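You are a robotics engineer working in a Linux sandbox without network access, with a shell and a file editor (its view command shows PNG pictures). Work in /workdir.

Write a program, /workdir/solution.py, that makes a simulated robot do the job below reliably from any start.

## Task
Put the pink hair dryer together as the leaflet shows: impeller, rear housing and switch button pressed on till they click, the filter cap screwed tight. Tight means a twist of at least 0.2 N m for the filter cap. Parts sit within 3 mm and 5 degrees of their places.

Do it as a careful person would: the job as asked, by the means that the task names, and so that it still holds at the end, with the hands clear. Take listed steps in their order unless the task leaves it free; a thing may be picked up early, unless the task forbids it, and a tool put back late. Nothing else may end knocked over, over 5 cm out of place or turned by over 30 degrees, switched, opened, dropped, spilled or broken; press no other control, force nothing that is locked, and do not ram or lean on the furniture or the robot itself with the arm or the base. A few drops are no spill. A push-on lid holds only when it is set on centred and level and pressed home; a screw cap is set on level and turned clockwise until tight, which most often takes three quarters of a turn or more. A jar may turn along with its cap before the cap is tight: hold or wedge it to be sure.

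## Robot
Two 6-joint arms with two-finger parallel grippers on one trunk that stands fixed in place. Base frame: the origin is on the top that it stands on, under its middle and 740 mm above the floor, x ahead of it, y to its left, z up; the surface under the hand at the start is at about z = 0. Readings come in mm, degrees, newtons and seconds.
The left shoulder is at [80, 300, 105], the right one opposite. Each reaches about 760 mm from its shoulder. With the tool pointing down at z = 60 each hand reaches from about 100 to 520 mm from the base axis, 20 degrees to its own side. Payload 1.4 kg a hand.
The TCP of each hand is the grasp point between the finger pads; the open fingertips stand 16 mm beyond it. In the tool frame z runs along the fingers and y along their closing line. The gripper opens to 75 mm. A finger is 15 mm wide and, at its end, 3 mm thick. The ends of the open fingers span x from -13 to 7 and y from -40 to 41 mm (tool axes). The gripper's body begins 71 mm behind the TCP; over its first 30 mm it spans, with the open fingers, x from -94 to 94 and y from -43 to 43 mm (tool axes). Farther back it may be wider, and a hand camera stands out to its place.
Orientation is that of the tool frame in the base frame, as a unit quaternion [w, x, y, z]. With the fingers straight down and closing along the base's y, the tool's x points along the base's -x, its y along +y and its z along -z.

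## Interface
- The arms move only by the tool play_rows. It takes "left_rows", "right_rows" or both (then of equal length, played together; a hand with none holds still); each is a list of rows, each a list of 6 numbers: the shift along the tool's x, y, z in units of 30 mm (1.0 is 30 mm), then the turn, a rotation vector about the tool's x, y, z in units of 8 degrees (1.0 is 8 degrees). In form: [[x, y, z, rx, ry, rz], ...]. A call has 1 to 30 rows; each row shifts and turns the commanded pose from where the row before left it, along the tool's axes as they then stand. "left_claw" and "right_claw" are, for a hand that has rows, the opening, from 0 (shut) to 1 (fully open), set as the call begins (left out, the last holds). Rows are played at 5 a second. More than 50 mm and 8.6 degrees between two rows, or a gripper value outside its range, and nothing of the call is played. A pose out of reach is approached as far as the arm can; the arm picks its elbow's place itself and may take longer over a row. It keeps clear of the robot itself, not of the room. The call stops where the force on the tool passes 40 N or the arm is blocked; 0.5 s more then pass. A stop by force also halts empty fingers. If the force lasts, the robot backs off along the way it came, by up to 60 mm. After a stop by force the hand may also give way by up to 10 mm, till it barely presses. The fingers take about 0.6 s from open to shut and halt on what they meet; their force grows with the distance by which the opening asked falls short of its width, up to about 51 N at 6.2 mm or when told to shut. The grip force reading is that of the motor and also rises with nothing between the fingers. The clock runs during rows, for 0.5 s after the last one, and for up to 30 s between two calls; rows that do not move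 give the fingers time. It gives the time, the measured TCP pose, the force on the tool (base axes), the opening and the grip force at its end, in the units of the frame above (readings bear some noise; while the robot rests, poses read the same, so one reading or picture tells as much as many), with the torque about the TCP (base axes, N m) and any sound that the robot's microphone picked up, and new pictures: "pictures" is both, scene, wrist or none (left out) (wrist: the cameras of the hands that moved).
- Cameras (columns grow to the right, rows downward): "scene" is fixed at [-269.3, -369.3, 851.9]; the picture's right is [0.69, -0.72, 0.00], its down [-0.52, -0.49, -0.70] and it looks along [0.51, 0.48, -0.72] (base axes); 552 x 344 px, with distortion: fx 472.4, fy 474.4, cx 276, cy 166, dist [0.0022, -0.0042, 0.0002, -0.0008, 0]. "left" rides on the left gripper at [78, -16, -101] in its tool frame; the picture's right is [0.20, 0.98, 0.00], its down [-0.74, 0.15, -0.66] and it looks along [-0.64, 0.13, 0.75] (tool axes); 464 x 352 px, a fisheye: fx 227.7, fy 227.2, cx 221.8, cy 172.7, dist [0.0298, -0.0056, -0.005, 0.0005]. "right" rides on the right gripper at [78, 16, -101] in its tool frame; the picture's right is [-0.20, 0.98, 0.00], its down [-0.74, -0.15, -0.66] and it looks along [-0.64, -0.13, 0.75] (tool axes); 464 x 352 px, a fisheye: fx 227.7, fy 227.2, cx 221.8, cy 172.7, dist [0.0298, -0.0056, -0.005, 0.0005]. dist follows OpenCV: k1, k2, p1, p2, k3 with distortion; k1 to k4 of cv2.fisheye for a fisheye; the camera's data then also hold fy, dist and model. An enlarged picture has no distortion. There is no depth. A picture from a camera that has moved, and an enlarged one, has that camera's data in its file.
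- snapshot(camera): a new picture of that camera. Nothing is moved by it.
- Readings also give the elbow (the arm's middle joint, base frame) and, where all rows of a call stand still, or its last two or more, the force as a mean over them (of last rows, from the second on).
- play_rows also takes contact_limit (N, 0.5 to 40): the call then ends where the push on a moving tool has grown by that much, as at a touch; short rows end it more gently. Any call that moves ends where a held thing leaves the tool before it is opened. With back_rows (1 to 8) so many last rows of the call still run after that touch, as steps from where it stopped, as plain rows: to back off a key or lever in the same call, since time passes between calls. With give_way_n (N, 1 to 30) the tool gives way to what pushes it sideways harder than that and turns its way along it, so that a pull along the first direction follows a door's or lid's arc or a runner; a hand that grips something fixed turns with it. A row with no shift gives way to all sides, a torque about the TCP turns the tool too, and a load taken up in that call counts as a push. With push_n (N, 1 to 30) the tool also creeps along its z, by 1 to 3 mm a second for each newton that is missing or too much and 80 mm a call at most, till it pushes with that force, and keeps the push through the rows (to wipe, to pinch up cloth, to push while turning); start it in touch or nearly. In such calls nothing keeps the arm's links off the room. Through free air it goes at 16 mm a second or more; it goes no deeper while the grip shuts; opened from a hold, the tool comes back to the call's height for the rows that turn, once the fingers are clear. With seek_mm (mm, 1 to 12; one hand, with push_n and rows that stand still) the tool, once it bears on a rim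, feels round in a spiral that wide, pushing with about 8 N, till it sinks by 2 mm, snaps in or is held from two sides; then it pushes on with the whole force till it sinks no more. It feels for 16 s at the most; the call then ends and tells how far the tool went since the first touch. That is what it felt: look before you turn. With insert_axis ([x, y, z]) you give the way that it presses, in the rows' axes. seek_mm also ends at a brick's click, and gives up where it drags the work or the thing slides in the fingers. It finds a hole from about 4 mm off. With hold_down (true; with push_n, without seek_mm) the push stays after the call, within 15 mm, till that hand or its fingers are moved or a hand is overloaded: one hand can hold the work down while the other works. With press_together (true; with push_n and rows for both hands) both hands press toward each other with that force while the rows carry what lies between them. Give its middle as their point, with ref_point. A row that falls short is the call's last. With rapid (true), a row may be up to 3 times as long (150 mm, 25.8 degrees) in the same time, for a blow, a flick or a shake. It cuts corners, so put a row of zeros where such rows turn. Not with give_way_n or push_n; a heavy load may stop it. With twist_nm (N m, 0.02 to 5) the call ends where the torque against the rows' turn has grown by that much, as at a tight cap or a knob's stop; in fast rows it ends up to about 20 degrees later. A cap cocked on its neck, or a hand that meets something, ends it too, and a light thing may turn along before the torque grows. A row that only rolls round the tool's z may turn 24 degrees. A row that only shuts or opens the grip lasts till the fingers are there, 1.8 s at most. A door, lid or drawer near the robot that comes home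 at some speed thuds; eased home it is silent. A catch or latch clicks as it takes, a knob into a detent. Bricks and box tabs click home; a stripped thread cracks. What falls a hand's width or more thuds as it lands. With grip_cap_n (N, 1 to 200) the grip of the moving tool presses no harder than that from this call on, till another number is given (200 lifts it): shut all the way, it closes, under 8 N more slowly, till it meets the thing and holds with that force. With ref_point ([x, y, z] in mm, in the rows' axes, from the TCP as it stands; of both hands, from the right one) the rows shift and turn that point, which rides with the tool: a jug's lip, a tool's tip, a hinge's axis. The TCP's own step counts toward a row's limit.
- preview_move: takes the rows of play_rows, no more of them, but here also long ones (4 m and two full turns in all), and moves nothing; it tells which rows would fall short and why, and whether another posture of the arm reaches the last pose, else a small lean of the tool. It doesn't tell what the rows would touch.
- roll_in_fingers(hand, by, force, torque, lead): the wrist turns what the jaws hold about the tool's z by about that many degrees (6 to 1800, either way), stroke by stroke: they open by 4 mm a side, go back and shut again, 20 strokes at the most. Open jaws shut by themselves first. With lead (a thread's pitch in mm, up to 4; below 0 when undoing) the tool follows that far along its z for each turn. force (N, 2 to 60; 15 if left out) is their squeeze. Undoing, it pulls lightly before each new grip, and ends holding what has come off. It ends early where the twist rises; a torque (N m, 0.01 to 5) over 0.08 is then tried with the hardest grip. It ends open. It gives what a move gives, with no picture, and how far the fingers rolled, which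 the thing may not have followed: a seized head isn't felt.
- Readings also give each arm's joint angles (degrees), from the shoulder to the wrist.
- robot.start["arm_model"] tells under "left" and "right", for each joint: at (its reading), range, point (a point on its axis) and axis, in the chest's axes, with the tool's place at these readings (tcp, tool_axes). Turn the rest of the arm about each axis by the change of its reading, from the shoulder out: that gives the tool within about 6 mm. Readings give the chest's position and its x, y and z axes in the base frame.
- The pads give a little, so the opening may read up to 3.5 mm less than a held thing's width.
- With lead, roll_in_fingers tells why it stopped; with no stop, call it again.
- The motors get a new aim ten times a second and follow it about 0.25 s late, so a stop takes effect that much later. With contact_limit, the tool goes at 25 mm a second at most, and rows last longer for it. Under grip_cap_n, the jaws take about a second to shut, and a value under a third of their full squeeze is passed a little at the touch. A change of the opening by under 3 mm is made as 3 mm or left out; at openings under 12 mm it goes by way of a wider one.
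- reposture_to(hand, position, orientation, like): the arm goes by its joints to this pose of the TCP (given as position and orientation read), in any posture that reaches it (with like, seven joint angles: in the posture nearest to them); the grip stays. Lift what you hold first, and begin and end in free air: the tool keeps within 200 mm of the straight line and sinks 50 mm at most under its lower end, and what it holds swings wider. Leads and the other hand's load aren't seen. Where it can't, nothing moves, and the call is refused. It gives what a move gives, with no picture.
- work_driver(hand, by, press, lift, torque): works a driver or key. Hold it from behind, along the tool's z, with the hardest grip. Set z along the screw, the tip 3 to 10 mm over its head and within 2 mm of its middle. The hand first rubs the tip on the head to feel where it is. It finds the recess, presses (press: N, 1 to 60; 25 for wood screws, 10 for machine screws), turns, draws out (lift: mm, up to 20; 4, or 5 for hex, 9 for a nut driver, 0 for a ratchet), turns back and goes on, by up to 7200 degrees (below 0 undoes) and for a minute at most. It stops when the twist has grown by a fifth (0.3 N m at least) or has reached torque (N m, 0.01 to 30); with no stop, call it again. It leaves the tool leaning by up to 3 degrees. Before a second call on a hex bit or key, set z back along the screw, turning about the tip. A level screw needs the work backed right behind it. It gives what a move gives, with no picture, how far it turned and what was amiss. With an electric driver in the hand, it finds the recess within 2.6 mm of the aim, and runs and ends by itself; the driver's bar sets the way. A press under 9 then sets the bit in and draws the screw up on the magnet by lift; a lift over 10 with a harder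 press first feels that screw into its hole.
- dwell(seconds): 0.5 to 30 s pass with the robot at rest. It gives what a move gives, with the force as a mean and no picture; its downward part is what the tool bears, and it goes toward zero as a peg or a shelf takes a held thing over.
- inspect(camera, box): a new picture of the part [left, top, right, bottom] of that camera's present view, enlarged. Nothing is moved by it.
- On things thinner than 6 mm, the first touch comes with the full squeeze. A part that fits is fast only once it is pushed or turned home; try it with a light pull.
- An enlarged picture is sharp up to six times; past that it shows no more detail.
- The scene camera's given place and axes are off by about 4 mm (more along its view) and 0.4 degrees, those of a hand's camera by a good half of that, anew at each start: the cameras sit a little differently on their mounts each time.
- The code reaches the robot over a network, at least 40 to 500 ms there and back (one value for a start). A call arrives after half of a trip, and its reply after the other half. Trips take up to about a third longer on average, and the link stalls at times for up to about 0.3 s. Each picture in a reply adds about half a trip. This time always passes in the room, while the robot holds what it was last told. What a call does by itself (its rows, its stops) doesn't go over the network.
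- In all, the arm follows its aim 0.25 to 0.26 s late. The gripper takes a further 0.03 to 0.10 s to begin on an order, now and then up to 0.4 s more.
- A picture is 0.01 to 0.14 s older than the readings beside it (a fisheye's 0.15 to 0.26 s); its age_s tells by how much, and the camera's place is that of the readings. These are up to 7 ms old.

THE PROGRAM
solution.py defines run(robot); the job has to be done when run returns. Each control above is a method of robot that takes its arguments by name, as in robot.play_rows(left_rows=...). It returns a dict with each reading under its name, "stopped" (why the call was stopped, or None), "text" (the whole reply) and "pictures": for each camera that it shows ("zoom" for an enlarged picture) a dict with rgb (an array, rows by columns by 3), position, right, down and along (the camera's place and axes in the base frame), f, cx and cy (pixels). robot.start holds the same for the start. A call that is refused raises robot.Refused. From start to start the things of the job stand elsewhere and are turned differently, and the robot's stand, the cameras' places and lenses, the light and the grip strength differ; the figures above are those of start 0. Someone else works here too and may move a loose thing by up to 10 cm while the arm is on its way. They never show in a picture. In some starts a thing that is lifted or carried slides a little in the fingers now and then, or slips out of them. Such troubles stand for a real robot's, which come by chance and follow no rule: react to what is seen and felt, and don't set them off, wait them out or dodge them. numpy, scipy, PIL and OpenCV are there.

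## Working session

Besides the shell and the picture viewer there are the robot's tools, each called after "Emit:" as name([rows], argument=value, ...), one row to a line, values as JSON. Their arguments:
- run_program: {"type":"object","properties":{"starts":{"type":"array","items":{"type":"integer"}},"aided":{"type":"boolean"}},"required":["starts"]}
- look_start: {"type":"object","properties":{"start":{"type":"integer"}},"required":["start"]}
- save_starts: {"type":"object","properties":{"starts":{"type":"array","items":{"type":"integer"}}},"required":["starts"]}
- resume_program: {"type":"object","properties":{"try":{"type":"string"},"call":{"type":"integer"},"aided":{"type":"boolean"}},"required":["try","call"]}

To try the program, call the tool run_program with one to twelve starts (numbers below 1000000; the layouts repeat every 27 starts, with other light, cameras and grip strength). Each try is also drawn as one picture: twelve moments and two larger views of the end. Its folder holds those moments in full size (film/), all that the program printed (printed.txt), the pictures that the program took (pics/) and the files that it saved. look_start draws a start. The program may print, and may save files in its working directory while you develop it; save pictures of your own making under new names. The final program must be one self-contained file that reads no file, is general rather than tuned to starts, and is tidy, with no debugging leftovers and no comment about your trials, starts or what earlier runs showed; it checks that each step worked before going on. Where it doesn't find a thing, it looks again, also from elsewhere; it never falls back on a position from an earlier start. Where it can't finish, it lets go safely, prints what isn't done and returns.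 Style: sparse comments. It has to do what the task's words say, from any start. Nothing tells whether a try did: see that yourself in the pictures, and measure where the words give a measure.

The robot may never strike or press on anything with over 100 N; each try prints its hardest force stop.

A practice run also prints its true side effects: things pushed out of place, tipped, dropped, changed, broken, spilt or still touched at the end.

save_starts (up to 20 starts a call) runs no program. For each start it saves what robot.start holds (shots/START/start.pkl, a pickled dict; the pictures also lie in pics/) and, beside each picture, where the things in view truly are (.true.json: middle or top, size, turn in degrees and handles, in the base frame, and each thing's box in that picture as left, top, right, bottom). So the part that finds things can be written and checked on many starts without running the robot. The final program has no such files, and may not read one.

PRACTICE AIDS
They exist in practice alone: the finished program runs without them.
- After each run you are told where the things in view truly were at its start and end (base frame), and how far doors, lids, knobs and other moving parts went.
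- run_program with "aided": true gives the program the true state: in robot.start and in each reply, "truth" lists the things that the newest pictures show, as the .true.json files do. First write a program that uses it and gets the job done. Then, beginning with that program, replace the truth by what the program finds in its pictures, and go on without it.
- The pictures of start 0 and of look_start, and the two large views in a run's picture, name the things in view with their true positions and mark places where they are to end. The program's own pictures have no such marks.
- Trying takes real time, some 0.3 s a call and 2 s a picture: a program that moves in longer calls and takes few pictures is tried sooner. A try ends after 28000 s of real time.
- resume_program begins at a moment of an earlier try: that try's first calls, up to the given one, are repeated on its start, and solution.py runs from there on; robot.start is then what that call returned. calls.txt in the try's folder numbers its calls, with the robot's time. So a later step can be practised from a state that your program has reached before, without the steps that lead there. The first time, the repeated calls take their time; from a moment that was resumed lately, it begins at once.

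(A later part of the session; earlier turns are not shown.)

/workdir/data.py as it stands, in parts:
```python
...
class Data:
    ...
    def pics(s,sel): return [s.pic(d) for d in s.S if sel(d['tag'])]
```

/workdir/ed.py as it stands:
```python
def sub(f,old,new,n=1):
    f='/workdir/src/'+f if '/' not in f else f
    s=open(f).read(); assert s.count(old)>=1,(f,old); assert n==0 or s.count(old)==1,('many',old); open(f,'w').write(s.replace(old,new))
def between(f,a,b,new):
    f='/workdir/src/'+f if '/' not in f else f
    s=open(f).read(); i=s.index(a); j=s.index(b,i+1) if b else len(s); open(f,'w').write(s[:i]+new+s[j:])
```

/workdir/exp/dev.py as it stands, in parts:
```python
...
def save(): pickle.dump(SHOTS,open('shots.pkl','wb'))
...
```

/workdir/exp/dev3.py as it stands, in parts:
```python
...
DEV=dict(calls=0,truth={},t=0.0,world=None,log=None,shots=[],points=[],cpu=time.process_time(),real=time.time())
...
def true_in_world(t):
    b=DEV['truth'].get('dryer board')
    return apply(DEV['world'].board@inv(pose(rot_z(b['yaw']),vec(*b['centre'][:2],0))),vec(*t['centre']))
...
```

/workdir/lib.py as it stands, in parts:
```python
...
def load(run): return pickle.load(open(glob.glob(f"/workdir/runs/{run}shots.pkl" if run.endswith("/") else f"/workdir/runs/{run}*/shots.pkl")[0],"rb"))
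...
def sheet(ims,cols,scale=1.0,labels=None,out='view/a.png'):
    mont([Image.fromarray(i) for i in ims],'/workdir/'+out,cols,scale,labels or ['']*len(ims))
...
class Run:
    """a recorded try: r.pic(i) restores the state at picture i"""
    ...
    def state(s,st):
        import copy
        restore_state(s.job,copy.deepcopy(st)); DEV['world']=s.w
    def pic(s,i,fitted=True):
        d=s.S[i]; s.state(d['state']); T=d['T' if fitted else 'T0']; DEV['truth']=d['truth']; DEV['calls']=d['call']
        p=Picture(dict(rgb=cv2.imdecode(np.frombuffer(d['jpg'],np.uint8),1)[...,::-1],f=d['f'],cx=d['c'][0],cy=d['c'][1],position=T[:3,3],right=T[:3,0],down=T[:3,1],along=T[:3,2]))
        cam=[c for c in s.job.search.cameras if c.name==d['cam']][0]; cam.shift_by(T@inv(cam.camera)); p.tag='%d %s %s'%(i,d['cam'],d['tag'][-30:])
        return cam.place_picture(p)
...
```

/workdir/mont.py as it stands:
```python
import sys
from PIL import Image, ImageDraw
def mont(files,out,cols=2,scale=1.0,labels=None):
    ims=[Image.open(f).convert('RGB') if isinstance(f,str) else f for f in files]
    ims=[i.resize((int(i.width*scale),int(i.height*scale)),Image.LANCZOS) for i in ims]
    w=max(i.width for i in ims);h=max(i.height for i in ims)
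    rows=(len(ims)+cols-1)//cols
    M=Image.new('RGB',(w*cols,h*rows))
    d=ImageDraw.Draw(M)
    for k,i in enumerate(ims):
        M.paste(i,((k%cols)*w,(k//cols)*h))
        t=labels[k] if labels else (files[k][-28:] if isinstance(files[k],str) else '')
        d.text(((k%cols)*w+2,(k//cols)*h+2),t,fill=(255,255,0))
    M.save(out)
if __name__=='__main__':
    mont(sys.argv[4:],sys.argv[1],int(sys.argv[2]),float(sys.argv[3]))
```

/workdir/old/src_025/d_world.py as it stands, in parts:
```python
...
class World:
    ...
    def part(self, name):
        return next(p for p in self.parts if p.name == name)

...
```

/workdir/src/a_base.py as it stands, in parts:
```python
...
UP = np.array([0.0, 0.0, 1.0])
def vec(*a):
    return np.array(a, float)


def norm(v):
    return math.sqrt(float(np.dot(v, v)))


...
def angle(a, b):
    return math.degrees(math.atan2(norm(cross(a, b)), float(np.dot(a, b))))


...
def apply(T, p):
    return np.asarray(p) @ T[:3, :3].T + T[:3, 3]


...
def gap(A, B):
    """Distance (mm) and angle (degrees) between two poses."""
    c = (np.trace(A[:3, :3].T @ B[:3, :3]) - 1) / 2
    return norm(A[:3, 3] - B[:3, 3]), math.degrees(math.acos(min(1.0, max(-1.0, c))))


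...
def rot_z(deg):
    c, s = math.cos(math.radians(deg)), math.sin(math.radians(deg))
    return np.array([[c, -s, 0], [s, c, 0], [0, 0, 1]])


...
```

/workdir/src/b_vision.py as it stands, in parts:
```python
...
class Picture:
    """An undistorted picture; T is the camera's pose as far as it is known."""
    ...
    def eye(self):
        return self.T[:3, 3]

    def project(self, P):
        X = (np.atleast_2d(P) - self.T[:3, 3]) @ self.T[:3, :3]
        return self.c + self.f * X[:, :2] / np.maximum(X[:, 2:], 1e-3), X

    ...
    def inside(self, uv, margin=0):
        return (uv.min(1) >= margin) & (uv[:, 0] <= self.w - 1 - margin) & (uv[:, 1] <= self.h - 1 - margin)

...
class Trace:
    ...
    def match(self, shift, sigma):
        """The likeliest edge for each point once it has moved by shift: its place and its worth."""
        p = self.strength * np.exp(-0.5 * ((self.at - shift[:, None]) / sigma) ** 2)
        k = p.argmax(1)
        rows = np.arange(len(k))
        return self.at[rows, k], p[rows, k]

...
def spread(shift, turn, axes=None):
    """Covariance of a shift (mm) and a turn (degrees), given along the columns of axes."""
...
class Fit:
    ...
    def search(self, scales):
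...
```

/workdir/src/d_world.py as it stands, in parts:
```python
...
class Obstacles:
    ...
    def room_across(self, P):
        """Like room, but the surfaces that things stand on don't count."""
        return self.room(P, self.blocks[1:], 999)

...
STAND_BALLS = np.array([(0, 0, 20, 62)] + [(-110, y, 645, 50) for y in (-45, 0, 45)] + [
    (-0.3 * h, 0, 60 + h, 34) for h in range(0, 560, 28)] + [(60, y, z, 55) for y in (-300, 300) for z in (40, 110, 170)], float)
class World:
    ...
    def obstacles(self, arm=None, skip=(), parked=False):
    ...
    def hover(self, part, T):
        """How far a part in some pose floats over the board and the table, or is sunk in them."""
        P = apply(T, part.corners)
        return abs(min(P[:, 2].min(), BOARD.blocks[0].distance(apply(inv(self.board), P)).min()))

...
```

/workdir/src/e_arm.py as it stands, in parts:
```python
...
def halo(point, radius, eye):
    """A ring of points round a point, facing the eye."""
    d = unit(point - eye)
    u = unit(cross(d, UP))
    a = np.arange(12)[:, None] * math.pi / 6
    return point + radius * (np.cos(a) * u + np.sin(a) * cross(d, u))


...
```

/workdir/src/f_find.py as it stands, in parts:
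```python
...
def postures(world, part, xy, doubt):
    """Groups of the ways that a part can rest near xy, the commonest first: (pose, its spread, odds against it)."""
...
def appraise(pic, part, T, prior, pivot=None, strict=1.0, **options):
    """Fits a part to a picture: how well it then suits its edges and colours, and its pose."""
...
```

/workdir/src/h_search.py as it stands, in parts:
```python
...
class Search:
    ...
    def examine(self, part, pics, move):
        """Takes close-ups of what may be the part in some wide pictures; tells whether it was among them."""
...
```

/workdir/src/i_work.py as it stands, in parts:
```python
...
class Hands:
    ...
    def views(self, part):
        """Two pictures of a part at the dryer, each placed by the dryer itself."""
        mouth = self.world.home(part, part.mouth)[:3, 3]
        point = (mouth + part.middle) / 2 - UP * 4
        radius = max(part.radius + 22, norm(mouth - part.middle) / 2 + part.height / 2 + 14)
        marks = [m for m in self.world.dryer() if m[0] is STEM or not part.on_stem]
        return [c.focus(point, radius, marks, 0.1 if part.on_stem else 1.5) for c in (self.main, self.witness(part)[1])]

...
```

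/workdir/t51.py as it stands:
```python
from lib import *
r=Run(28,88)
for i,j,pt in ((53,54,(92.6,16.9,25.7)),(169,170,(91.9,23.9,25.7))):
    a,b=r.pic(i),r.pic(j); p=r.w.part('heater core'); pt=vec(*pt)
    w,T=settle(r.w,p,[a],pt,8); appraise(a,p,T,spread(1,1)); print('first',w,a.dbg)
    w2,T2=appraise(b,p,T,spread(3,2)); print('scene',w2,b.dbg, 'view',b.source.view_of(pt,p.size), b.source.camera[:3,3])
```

View /workdir/view/a.png

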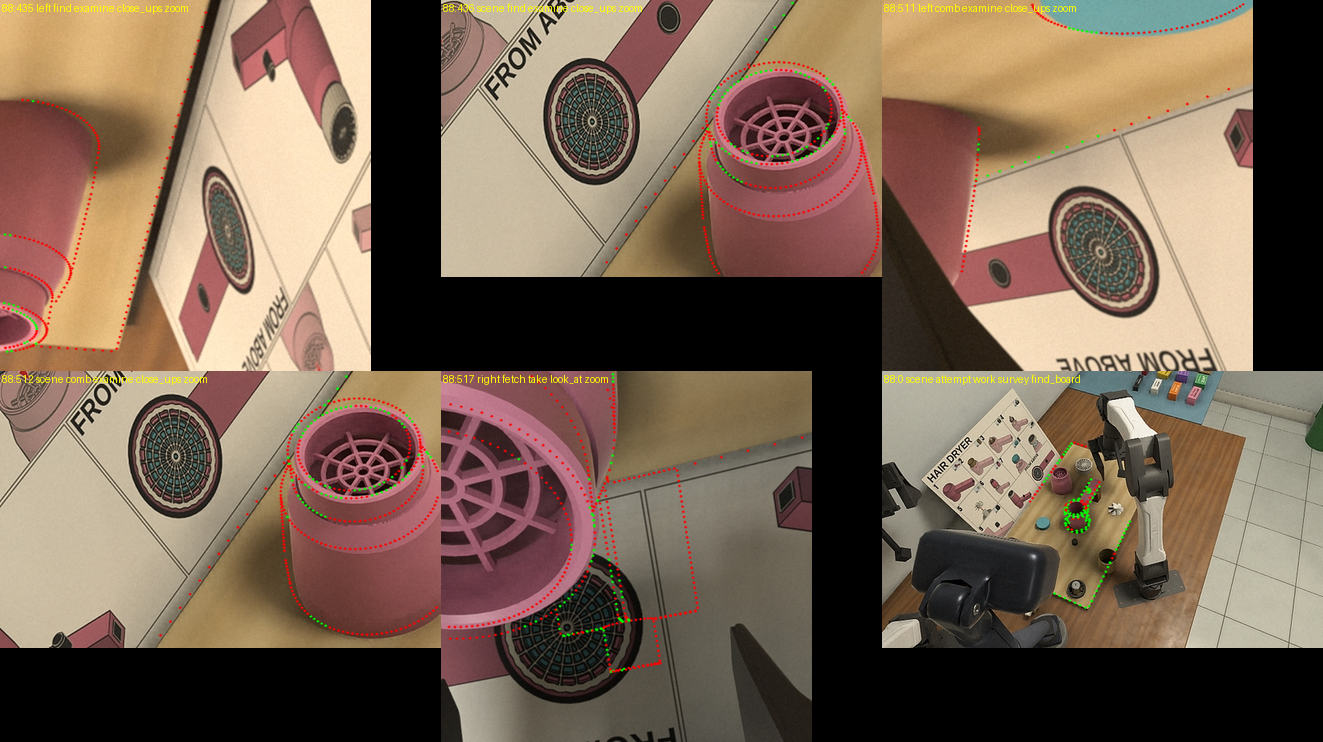

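```bash
cd /workdir && nproc && cat > t52.py <<'E'
"""all recorded examine() calls: per-hypothesis view scores and truth"""
from lib import *
import re
from multiprocessing import Pool
def one(a):
    n,s=a; r=Run(n,s); out=[]
    for l in open('runs/%03d_start%d/log.txt'%(n,s)):
        m=re.match(r'c\d+ p(\d+)   examine (\w+ \w+) (\w+) \[(.*?)\] (\S+) \((.*?)\)',l)
        if not m or not m[6]: continue
        k=len(m[6].split()); i=int(m[1]); pics=[r.pic(j) for j in range(i-k+1,i+1)]; w=r.w; p=w.part(m[2]); xy=np.array(m[4].split(),float)
        t=DEV['truth'].get(p.name); true=true_in_world(t) if t else vec(9999,0,0)
        things=w.obstacles(skip=[p]); H=[]
        for group in postures(w,p,xy,8):
            tried=[]
            for T,prior,odds in group:
                worth,T=appraise(pics[0],p,T,prior,spacing=10.0 if len(group)>20 else 7.0)
                odds+=0.04*max(0.0,w.hover(p,T)-2); tried.append((worth-odds,T,prior*0.15+spread([2,2,1],1),odds,pics[0].dbg))
            for worth,T,prior,odds,dbg in sorted(tried,key=lambda t:-t[0])[:3]:
                h=dict(first=worth,odds=odds,dbg=dbg,err=norm(apply(T,UP*p.height/2)-true),tilt=angle(T[:3,2],UP),ttilt=t and t['tilt'],sunk=-things.room_across(np.vstack([apply(T,p.corners),apply(T,UP*p.height/2)])).min(),res=pics[0].source.lens['f']/norm(pics[0].eye-xy),cam=pics[0].source.name)
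                for q in pics[1:]:
                    w2,U=appraise(q,p,T,prior); h.update(second=w2-odds-0.015*min(10.0,max(0.0,gap(T,U)[0]-4)),dbg2=q.dbg,res2=q.source.lens['f']/norm(q.eye-xy),cam2=q.source.name)
                H.append(h)
        out.append(dict(run=n,start=s,pic=i,name=p.name,move=m[3],hint=float(m[5]),near=norm((xy-true)[:2]),H=H))
    return out
if __name__=='__main__':
    A=[(n,int(re.search(r'start(\d+)',f)[1])) for n in (28,24,25,26,21) for f in glob.glob('runs/%03d_start*/shots.pkl'%n)]
    A.sort(key=lambda a:a!=(28,88))
    with Pool(int(sys.argv[1])) as P: R=sum(P.map(one,A,1),[])
    pickle.dump(R,open('examines.pkl','wb')); print(len(R))
E
OMP_NUM_THREADS=1 OPENBLAS_NUM_THREADS=1 timeout 3000 python t52.py $(nproc) > t52.out 2>&1 &
cat > t53.py <<'E'
from lib import *
ims=[];L=[]
for n,s in ((28,88),(28,75),(28,77),(28,79),(28,81),(28,82),(28,83),(28,84),(28,85),(28,87),(28,91),(28,93)):
    r=Run(n,s); r.pic(3); w=r.w; st=r.points[1][1]; T=r.S[1]['T']; p=r.pic(0); r.state(st); p.T=T
    im=p.rgb.copy()
    for b in STAND_BALLS:
        uv,X=p.project(halo(b[:3],b[3]*0.85,p.eye))
        cv2.polylines(im,[np.rint(uv).astype(np.int32)],True,(0,255,0),1)
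    ims.append(im); L.append('%d %s'%(s,p.eye.round()))
sheet(ims,3,0.9,L)
E
python t53.py
```

```text
2
```

View /workdir/view/a.png

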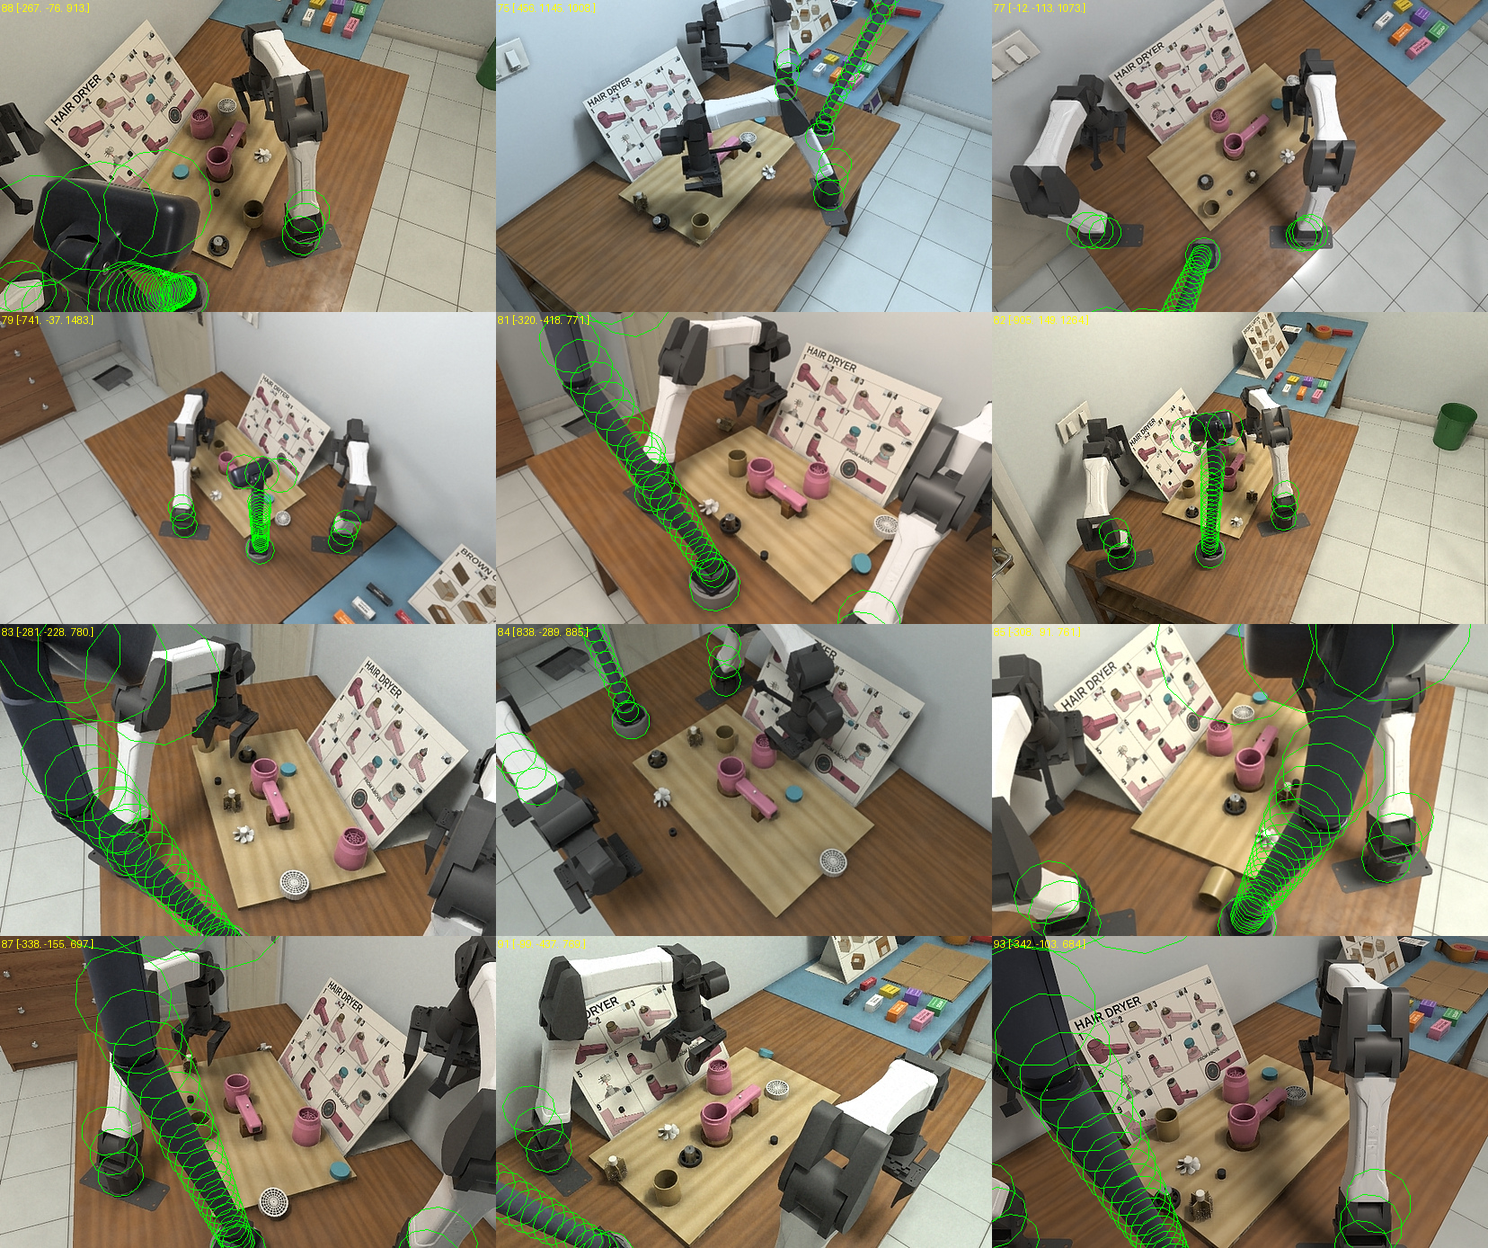

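```bash
cd /workdir && cat > t54.py <<'E'
from lib import *
import re
G=np.mgrid[-220:61:5,-90:91:5,0:741:5]; P=G.reshape(3,-1).T.astype(float); dark=np.zeros(len(P)); seen=np.zeros(len(P))
for f in sorted(glob.glob('runs/02[124568]_start*/shots.pkl')):
    d=pickle.load(open(f,'rb')); L=d['start']['pictures']['scene']; p=Picture(L); p.T=p.read
    rgb=cv2.GaussianBlur(p.rgb,(0,0),1).astype(float); v=rgb.max(2); m=((v<0.62*np.median(v)+8)&(rgb[...,0]-rgb[...,2]<14)).astype(np.float32)
    uv,X=p.project(P); ok=p.inside(uv)&(X[:,2]>10); k=np.rint(uv[ok]).astype(int).clip(0,[p.w-1,p.h-1])
    seen[ok]+=1; dark[ok]+=m[k[:,1],k[:,0]]
V=(dark/np.maximum(seen,1)*(seen>4)).reshape(G.shape[1:]); np.save('/tmp/V.npy',V)
a=(V.max(1).T[::-1]**4*255).astype(np.uint8); b=(V.max(0).T[::-1]**4*255).astype(np.uint8)
im=cv2.cvtColor(cv2.resize(np.hstack([a,b]),None,fx=6,fy=6,interpolation=cv2.INTER_NEAREST),cv2.COLOR_GRAY2RGB)
for z in range(0,741,50): y=(740-z)*6//5+3; im[y]=(0,120,0); cv2.putText(im,str(z),(0,y),0,0.4,(255,255,0))
for x in range(-200,61,50): im[:,(x+220)*6//5+3]=(0,120,0); cv2.putText(im,str(x),((x+220)*6//5+3,12),0,0.4,(255,255,0))
for y in (-50,0,50): im[:,57*6+(y+90)*6//5+3]=(0,120,0)
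Image.fromarray(im).save('view/a.png')
E
python t54.py
```

```text
(no output)
```

View /workdir/view/a.png

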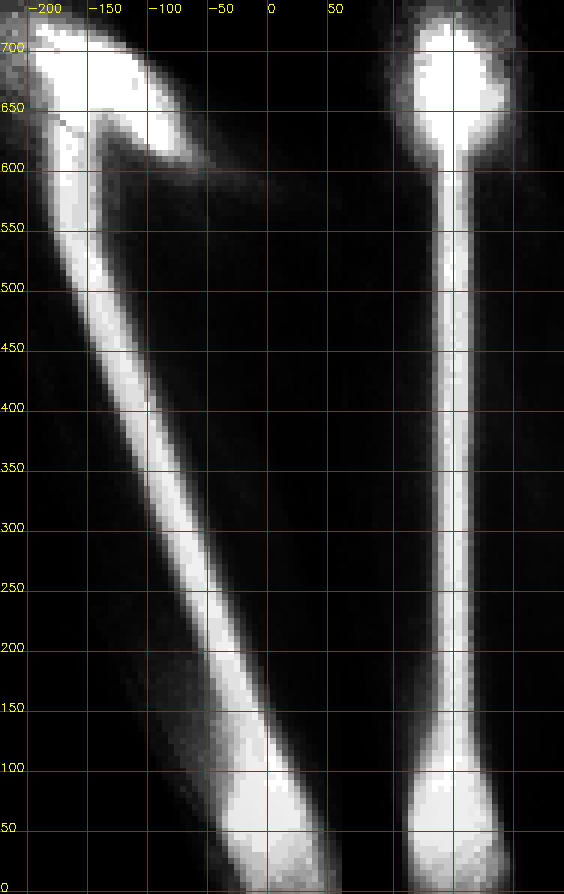

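```bash
cd /workdir && grep -n STAND_BALLS src/*.py && cat > e1.py <<'E'
from ed import *
between('src/d_world.py','STAND_BALLS = ','\n\nclass World','''STAND_BALLS = np.array([(0, 0, 20, 62), (0, 0, 70, 48), (-165, 0, 690, 36)]
                       + [(-min(z - 75, 486) / 3, 0, z, 27) for z in range(100, 680, 20)]
                       + [(x, y, z, 27) for x, z in ((-112, 650), (-132, 672)) for y in (-36, -12, 12, 36)]
                       + [(60, y, z, 55) for y in (-300, 300) for z in (40, 110, 170)], float)
''')
E
cat ed.py; cp src/d_world.py /tmp/d_world_old.py; python e1.py; sed -n '/^STAND_BALLS/,/^class World/p' src/d_world.py; python t53.py
```

```text
src/d_world.py:44:STAND_BALLS = np.array([(0, 0, 20, 62)] + [(-110, y, 645, 50) for y in (-45, 0, 45)] + [
src/e_arm.py:33:        balls = np.vstack([a.balls(a.q) for a in arms if a is not self] + [STAND_BALLS])
def sub(f,old,new,n=1):
    f='/workdir/src/'+f if '/' not in f else f
    s=open(f).read(); assert s.count(old)>=1,(f,old); assert n==0 or s.count(old)==1,('many',old); open(f,'w').write(s.replace(old,new))
def between(f,a,b,new):
    f='/workdir/src/'+f if '/' not in f else f
    s=open(f).read(); i=s.index(a); j=s.index(b,i+1) if b else len(s); open(f,'w').write(s[:i]+new+s[j:])
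STAND_BALLS = np.array([(0, 0, 20, 62), (0, 0, 70, 48), (-165, 0, 690, 36)]
                       + [(-min(z - 75, 486) / 3, 0, z, 27) for z in range(100, 680, 20)]
                       + [(x, y, z, 27) for x, z in ((-112, 650), (-132, 672)) for y in (-36, -12, 12, 36)]
                       + [(60, y, z, 55) for y in (-300, 300) for z in (40, 110, 170)], float)


class World:
```

View /workdir/view/a.png

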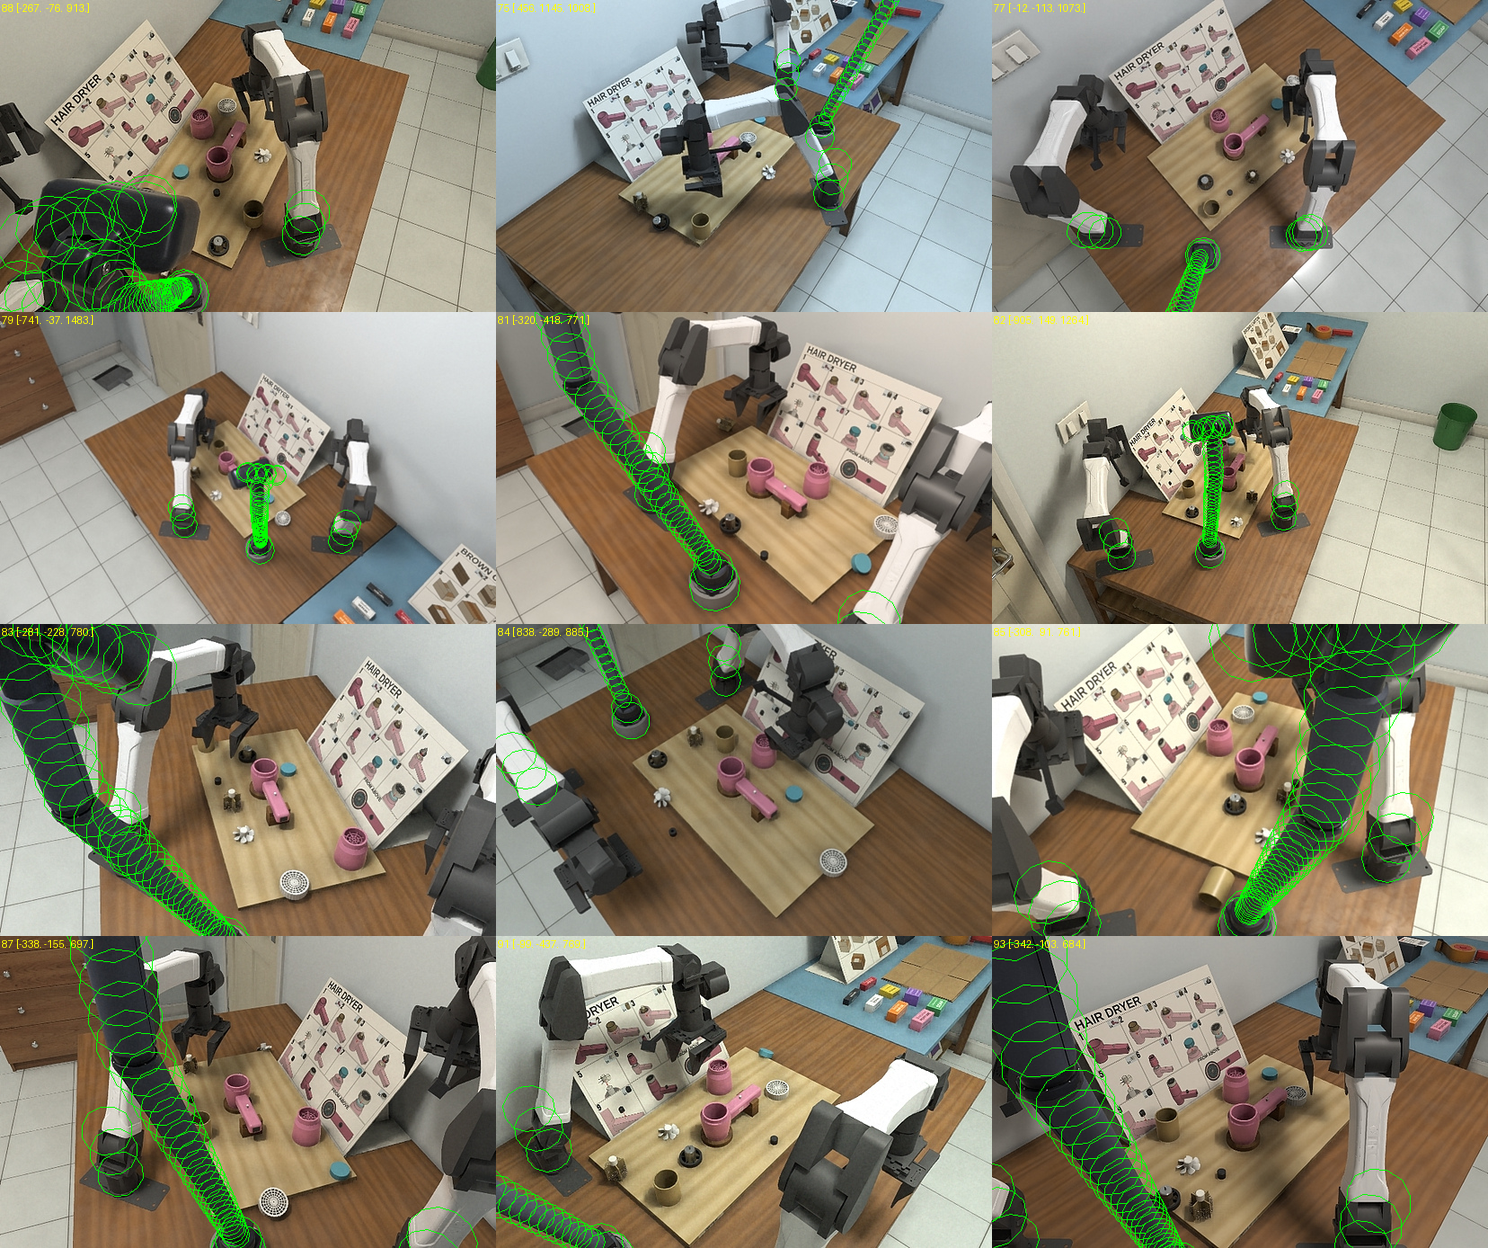

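```bash
cd /workdir && cat > e1.py <<'E'
from ed import *
sub('d_world.py','''[(x, y, z, 27) for x, z in ((-112, 650), (-132, 672)) for y in (-36, -12, 12, 36)]''','''[(*rot_z(pan) @ vec(58, 0, 0) + (-162, 0, 660), 32) for pan in range(-60, 61, 20)]''')
E
python e1.py; python t51.py; sleep 500; cat t52.out
```

```text
first 0.9287366135212701 (np.float64(0.6291632648878065), 0.6275660884686005, np.float64(0.9061390352982834))
scene 0.549464813837301 (np.float64(0.3914925548038303), 0.41052749554316204, np.float64(0.7756066786892142)) view 0.6923076923076923 [-267.16  -75.62  913.42]
first 0.9504983560665285 (np.float64(0.6390644913815486), 0.5866595949882116, np.float64(0.9059249891498845))
scene 0.5959462560595575 (np.float64(0.40976452663359597), 0.4254010988444817, np.float64(0.7679621050337766)) view 0.6923076923076923 [-267.16  -75.62  913.42]
```

```bash
cd /workdir && sed -n 175,520p src/e_arm.py
```

```text
    def tool_at(self, q, play):
        return self.base @ forward(self.sign, q + self.bend(q, play))[0]

    @property
    def tool(self):
        return self.tool_at(self.q, self.play)

    @property
    def eye_in_hand(self):
        return twist(self.x[self.MOUNT], self.mount[:3, 3]) @ self.mount

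    @property
    def camera(self):
        return self.tool @ self.eye_in_hand

    def joints_for(self, T, play=0.0):
        """The readings at which the tool truly has this pose, or None."""
        true = inverse(self.sign, inv(self.base) @ T)
        return None if true is None else true - self.bend(true - self.x[self.OFFSET], play)

    def camera_twists(self, pivot):
        """How the camera moves, as a twist about the pivot, with each entry of x."""
        T, points, axes = forward(self.sign, self.q + self.bend(self.q, self.play))
        J = joint_twists(points, axes, pivot)
        base = joint_twists(np.tile(self.root, (3, 1)), np.eye(3), pivot)
        mount = joint_twists(np.tile(apply(T, self.mount[:3, 3]), (3, 1)), T[:3, :3].T, pivot)
        return np.c_[J, J * gravity_torques(T, points, axes), J * self.play, J,
                     np.eye(6)[:, :3], np.degrees(base), np.r_[T[:3, :3], np.zeros((3, 3))], np.degrees(mount)]

    def forget(self, degrees):
        keep = np.ones(36)
        keep[self.REST] = math.exp(-0.1 - degrees / 25)
        self.x *= keep
        self.P = self.P * np.outer(keep, keep)
        self.P[self.REST, self.REST] += np.diag((1 - keep[self.REST] ** 2) * self.REST_SPREAD ** 2)

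    def register(self, pic):
        """Corrects x, and the picture's pose, from the board and the dryer; tells whether it could."""
        pivot = self.tool[:3, 3]
        J = self.camera_twists(pivot)
        C = J @ self.P @ J.T + spread(0.05, 0.01)
        prior, placed = C * 1.5 + spread(0.3, 0.05), self.world.landmarks()
        fit = Fit([pic], placed, pivot, prior)
        if np.trace(C[3:, 3:]) > math.radians(1.5) ** 2:
            other = Fit([pic], placed, pivot, prior, rough_motion(pic, self.world.board, pivot, prior), (0.3, 0.15))
            fit = max(fit, other, key=lambda f: f.score)
        if fit.score < 0.58:
            wide = Fit([pic], placed, pivot, 3 * C + spread(2, 0.4))
            fit = wide if wide.score > fit.score + 0.04 else fit
        d = untwist(inv(fit.M), pivot)
        surprise = d @ np.linalg.solve(C + spread(1.0, 0.2), d)
        note("   sight", self.name, fit.score, fit.count, surprise, d * DEG)  #dbg
        if fit.score < 0.45 or fit.count < 25 or surprise > (40 if fit.score < 0.56 else 80):
            return False
        gain = self.P @ J.T @ np.linalg.inv(C)
        wanted = inv(fit.M) @ self.camera
        for _ in range(3):
            self.x += gain @ untwist(wanted @ inv(self.camera), pivot)
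        keep = np.eye(36) - gain @ J
        P = keep @ self.P @ keep.T + gain @ np.linalg.inv(np.linalg.inv(C) + fit.H) @ gain.T
        self.P = (P + P.T) / 2
        self.note_held()
        self.learn_colour(self.place_picture(pic))
        return True

    def shift_by(self, M):
        self.local = M @ self.local
        self.note_held()

    def find_fingers(self):
        """Corrects the camera's place on the hand."""
        pic = self.zoom(self.tool[:3, 3], 52)
        pic.blockers = []
        fit = Fit([pic], [(finger_outline(self.width), self.tool)], pic.eye, spread(2.5, 0.25), spacing=4.0)
        note("   fingers", self.name, fit.score, untwist(inv(self.tool) @ fit.M @ self.tool, np.zeros(3)) * DEG)  #dbg
        if fit.score > 0.7:
            self.mount = inv(fit.M @ self.tool) @ self.camera
            self.x[self.MOUNT] = self.P[self.MOUNT] = self.P[:, self.MOUNT] = 0
            self.P[self.MOUNT, self.MOUNT] = spread(0.3, 0.15)
        return fit.score > 0.7

    def hold(self, part, T):
        self.held, self.in_hand = part, inv(self.camera) @ T
        part.T, part.state = T, "held"

    def grip(self):
        """Where along its axis the held part is gripped, and how the fingers lean against that axis."""
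        part, tool = self.held, self.tool
        axis = tool[:3, :3].T @ part.T[:3, 2]
        return Grip(apply(inv(part.T) @ tool, PAD)[2], self.width + 1), round(math.degrees(math.atan2(-axis[0], -axis[2])))

    def note_held(self):
        if self.held:
            self.held.T = self.camera @ self.in_hand

    # pictures

    def azimuth(self, point):
        return math.degrees(math.atan2(point[1] - self.root[1], point[0] - self.root[0]))

    def viewpoint(self, point, distance, skip=(), across=None):
        """Readings at which the camera has a free view of a point, if asked from across some line of sight; or None."""
        things, mount, found = self.world.obstacles(self), self.eye_in_hand, []
        blockers = [b for b in self.blockers(own_hand=False) if b[0] not in skip]
        for lean, turn, far in itertools.product((-20, -5, 10, 25, 40, 55), range(-60, 61, 15), (0.6, 0.8, 1, 1.3, 1.7)):
            R = tool_axes(self.azimuth(point) + turn, lean)
            ray = R @ mount[:3, :3] @ unit(vec(0, -0.4, 1))
            eye = point - far * distance * ray
            q = self.joints_for(pose(R, eye - R @ mount[:3, 3]))
            along = 0 if across is None else abs(ray @ across)
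            if slack(q) > 4 and along < 0.8:
                found.append((abs(lean - 25) / 30 + abs(turn) / 60 + 2 * abs(math.log(far)) + 2 * along ** 2, q, eye))
        for _, q, eye in sorted(found, key=lambda f: f[0]):
            ahead = halo(point + 25 * unit(eye - point), 12, eye)
            if unblocked(ahead, eye, blockers).all() and things.clearance(self.balls(q)) > 30 and self.route(q):
                return q
        return None

    def sight(self):
        """A wide picture, by which the arm also learns where it is; None if it could not."""
        self.local = np.eye(4)
        self.note_held()
        pic = self.picture(self.WIDE)
        return pic if self.register(pic) else None

    # room

    def balls(self, q, width=None, coarse=False, load=True):
        T, (_, shoulder, elbow, wrist, knuckle, _), axes = forward(self.sign, q + self.bend(q, 0.0))
        hand = hand_balls(round(self.width if width is None else width), self.sign)
        heel = elbow + 55 * unit(cross(wrist - elbow, axes[1]))
        links = [(*(a + s * (b - a)), 46 + 12 * s * s) for a, b in ((shoulder, elbow), (wrist, heel)) for s in (0.2, 0.4, 0.6, 0.8, 1)]
        links += [(*wrist, 48), (*knuckle, 46), (*(knuckle + 62 * self.sign * axes[4]), 42)]
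        if coarse:
            hand = np.vstack([hand[-18:], [(-10, 0, -15, 50)]])
        else:
            links = links[2:]
        out = [moved_balls(T, hand), links]
        if self.held and load:
            out.append(np.pad(apply(T @ self.eye_in_hand @ self.in_hand, self.held.corners), ((0, 0), (0, 1))))
        return moved_balls(self.base, np.vstack(out))

    def route(self, goal):
        """Joint poses to pass on the way to the goal, clear of all that is known; none if there is no way."""
        things = self.world.obstacles(self)
        start = self.q
        ends = [things.clearance(self.balls(q)) for q in (start, goal)]
        least_slack = min(2.5, slack(start), slack(goal)) - 0.5

        def clear(stops, margin):
            path = [q for a, b in zip(stops, stops[1:]) for q in joint_line(self.sign, a, b, 18, 5)]
            tips = [forward(self.sign, q)[0][:3, 3] for q in [start] + path]
            for q, tip in zip(path, tips[1:]):
                need = min(end - 2 + margin * norm(tip - near) / 220 for end, near in zip(ends, (tips[0], tips[-1])))
                if slack(q) < least_slack or things.clearance(self.balls(q)) < min(margin, need):
                    return False
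            return True

        def raised(q, by, back=0):
            T = forward(self.sign, q)[0]
            up = inverse(self.sign, shifted(T, UP * by - back * T[:3, 2]))
            return up if slack(up) > 3 else within_limits(q - by / 60 * vec(0, 6, 5, 0, 0, 0))

        middle = (start + goal) / 2
        vias = [[]] + [v for by in ((40, 0), (90, 0), (40, 70), (160, 0), (100, 100)) for v in (
            [raised(middle, *by)], [raised(start, *by)], [raised(goal, *by)], [raised(start, *by), raised(goal, *by)])]
        for posture, by in itertools.product(self.DRAWN_IN, (0, 40, 100)):
            vias.append([raised(start, by), np.r_[start[0], posture], np.r_[goal[0], posture], raised(goal, by)])
        for margin, via in itertools.product((22, 9), vias):
            if clear([start] + via + [goal], margin):
                return via + [goal]
        return []

    # motion

    def send(self, aims, **options):
        """Plays rows that take the commanded pose through these joint angles; tells why it stopped, if so."""
        aims = [np.clip(q, *LIMITS.T) for q in aims]
        poses = [forward(self.sign, q)[0] for q in [self.aim] + aims]
        rows = []
        for A, B in zip(poses, poses[1:]):
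            far, turn = gap(A, B)
            n = max(1, math.ceil(max(far / 45, turn / 8)))
            for i in range(n):
                D = inv(blend(A, B, i / n)) @ blend(A, B, (i + 1) / n)
                rows.append([float(v) for v in np.r_[D[:3, 3] / 30, np.degrees(rotvec(D[:3, :3])) / 8]])
        before = self.q
        size = math.ceil(len(rows) / math.ceil(len(rows) / 30))
        self.aim, stopped = aims[-1], None
        for i in range(0, len(rows), size):
            self.take(self.robot.play_rows(**{self.side + "_rows": rows[i:i + size]}, **options))
            stopped = self.reply["stopped"] or next((s for s in self.reply["text"].splitlines() if "out of reach" in s), None)
            if stopped:
                self.aim, self.doubt = self.q.copy(), np.full(6, 1.0)
                break
        self.forget(np.abs(self.q - before).max())
        self.note_held()
        return stopped

    def follow(self, path, rest=1, push=0.0, free=True, **options):
        """Leads the readings along a path: each joint's command runs ahead of it by its friction."""
        ref, way, lead, aims = self.q.copy(), self.way.copy(), 0.5 * self.way * self.band, []
        start = self.q
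        for q in path:
            go = np.abs(q - ref) > 0.05
            way, ref = np.where(go, np.sign(q - ref), way), np.where(go, q, ref)
            lead = np.where(go, way * self.band, lead)
            aims.append(ref + lead + push)
        stopped = self.send(aims + aims[-1:] * rest, **options)
        driven = np.abs(lead) > 0.9 * self.band
        if not stopped:
            self.way = way
            if free:
                short = np.where(driven, ref - self.q, 0)
                self.doubt += 0.001 + 0.0004 * np.abs(self.q - start).max() + 0.3 * (np.abs(short) > self.band)
                if np.abs(short).max() > 0.9: note("    short", short, self.band)  #dbg
                gain = np.where(driven, self.doubt / (self.doubt + 0.06), 0)
                self.aim = self.aim - gain * short
                self.band = np.clip(self.band + np.clip(0.12 * (1 - gain) * short * way, -0.06, 0.06), 0.2, 2.0)
                self.doubt *= 1 - gain
        return stopped

    def must(self, stopped):
        if stopped:
            raise Trouble("the %s arm stopped: %s" % (self.side, stopped))

    def travel(self, goal, **options):
        stops = [self.q] + (self.route(goal) if slack(goal) > 0 else [])
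        if len(stops) < 2:
            raise Trouble("no free way for the %s arm" % self.side)
        path = [q for a, b in zip(stops, stops[1:]) for q in joint_line(self.sign, a, b, 28, 6.5)]
        path = [self.q + 0.35 * (path[0] - self.q)] + path[:-1] + [goal + 0.3 * (([self.q] + path)[-2] - goal), goal]
        self.must(self.follow(path, **options))

    def drawn_in(self, turn, postures=DRAWN_IN):
        """The first of some postures that has room at this turn of the base, or else the one with the most."""
        things = self.world.obstacles()
        return max((np.r_[turn + more, p] for more in (0, -12, 12) for p in postures),
                   key=lambda q: min(25.0, things.clearance(self.balls(q))))

    def choose_parks(self):
        """Postures to wait in: facing the dryer, and turned more and more away from the other arm."""
        things, facing = self.world.obstacles(), -self.sign * self.azimuth(self.world.body[:3, 3])
        first, *others = (self.drawn_in(facing - turn) for turn in (0, 25, 50))
        self.parks = [first] + [q for q in others if q[0] > -20 and things.clearance(self.balls(q)) > 20]

    def rest(self, *others_postures):
        """Draws the arm in, out of the way of where the other arm is going."""
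        def room(q):
            return min([60.0] + [ball_gap(self.balls(q, coarse=True), self.other.balls(p)) for p in others_postures if p is not None])

        park = max(self.parks, key=room)
        if np.abs(self.q - park).max() > 3:
            self.travel(park)
            self.sight()

    def reach(self, T, **options):
        """Travels to a pose of the tool, once the other arm has made room."""
        goal = self.joints_for(T)
        self.other.rest(self.q, goal)
        self.travel(goal, **options)

    def straight(self, T, step=8.0):
        """The readings along a straight line to a true pose."""
        A = self.tool
        far, turn = gap(A, T)
        n = max(1, math.ceil(max(far / step, turn / (0.4 * step))))
        goal = self.joints_for(T)
        way = 0.0 if goal is None else np.where(np.abs(goal - self.q) > 0.3, np.sign(goal - self.q), self.play)
        path = [self.joints_for(blend(A, T, (i + 1) / n), way) for i in range(n)]
        if min(slack(q, elbow=4) for q in path) < -2:
            raise Trouble("out of the %s arm's reach" % self.side)
        return path

    def move(self, T, step=8.0, **options):
        self.must(self.follow(self.straight(T, step), **options))

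    def levers(self, point, q=None):
        """How a point that rides with the tool shifts with one degree of each joint, as columns."""
        q = self.q if q is None else q
        _, points, axes = forward(self.sign, q + self.bend(q, self.play))
        return joint_twists(apply(self.base, points), axes, point)

    def arrive(self, T, tolerance, point=None):
        """Nudges the tool till it, or a point that rides with it, is within a tolerance of where it should be.
        Shoulder and elbow stick and jump, so the last millimetres are left to the base and the wrist."""
        ride = PAD if point is None else apply(inv(self.tool), point)
        urge, weights = np.zeros(6), vec(1, 1, 0.4)
        for i in range(7):
            here, before = apply(self.tool, ride), self.q
            miss = apply(T, ride) - here
            note("    miss", miss, gap(self.tool, T)[1], urge[[0, 3]])  #dbg
            if abs(miss[2]) > 1.8 or norm(miss) > 4 or gap(self.tool, T)[1] > 1.3:
                self.move(T, free=i < 2)
                continue
            J = self.levers(here)[:3] * weights[:, None] * (1, 0, 0, 1, 0, 0)
            step = np.linalg.solve(J.T @ J + 0.5 * np.eye(6), J.T @ (weights * miss))
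            way = np.sign(step) * (np.abs(step) * np.linalg.norm(J, axis=0) > 0.7 * tolerance)
            if not way.any():
                if point is None or (np.abs(self.aim - self.q) < 0.75 * self.band).all():
                    break
                self.must(self.follow([before], rest=0, free=False))        # or a joint may yet slip on
                continue
            step = np.abs(step + self.x[self.LASH] * (self.play - way))
            urge *= way == self.way
            self.must(self.follow([before + way * np.maximum(step, 0.06)], push=way * urge, free=False))
            urge = np.where(np.abs(self.q - before) < 0.5 * step, urge + 0.2 * self.band, 0)

    def lift(self, by):
        """Raises the tool, at a slant toward the base if the arm is stretched."""
        inward = unit((self.root - self.tool[:3, 3]) * (1, 1, 0))
        goals = [shifted(self.tool, by * (UP + slant * inward)) for slant in (0, 0.3, 0.7)]
        self.move(next((T for T in goals if slack(self.joints_for(T), elbow=8) > -1), goals[-1]), step=6, free=False)

    def back_off(self):
        while self.retreat:
            self.move(self.retreat.pop(), step=6, free=False)

    def lead_for(self, force, point, torque=np.zeros(3), q=None):
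        """How far the joints' commands must run ahead to push with a force (N) at a point, and a torque (N m)."""
        torques = np.degrees(np.r_[force / 1000, torque] @ self.levers(point, q))
        return np.degrees(torques / self.STIFFNESS)

    def jaws(self, width):
        return {self.side + "_claw": float(min(1.0, width / 75))}

    def claw(self, width, force=None, rows=4):
        self.send([self.aim] * rows, **self.jaws(width), **({"grip_cap_n": float(force)} if force else {}))

    def let_go(self, opening):
        self.held = None
        self.claw(opening, rows=6)


def within_limits(q, margin=4.0):
    return np.clip(q, LIMITS[:, 0] + margin + 26 * (np.arange(6) == 2), LIMITS[:, 1] - margin)


def joint_line(sign, a, b, step, turn):
    far, angle_ = gap(forward(sign, a)[0], forward(sign, b)[0])
    n = max(1, math.ceil(max(far / step, angle_ / turn, np.abs(b - a).max() / turn)))
    return [a + (b - a) * (i + 1) / n for i in range(n)]
```

```bash
cd /workdir && for i in $(seq 56); do if pgrep -f t52.py >/dev/null; then sleep 10; else break; fi; done; cat t52.out; ls -la examines.pkl; grep -c examine runs/02[14568]_*/log.txt | awk -F: '{s+=$2} END{print s}'
```

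```text
1150
-rw-r--r-- 1 agent agent 1565206 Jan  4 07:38 examines.pkl
1215
```

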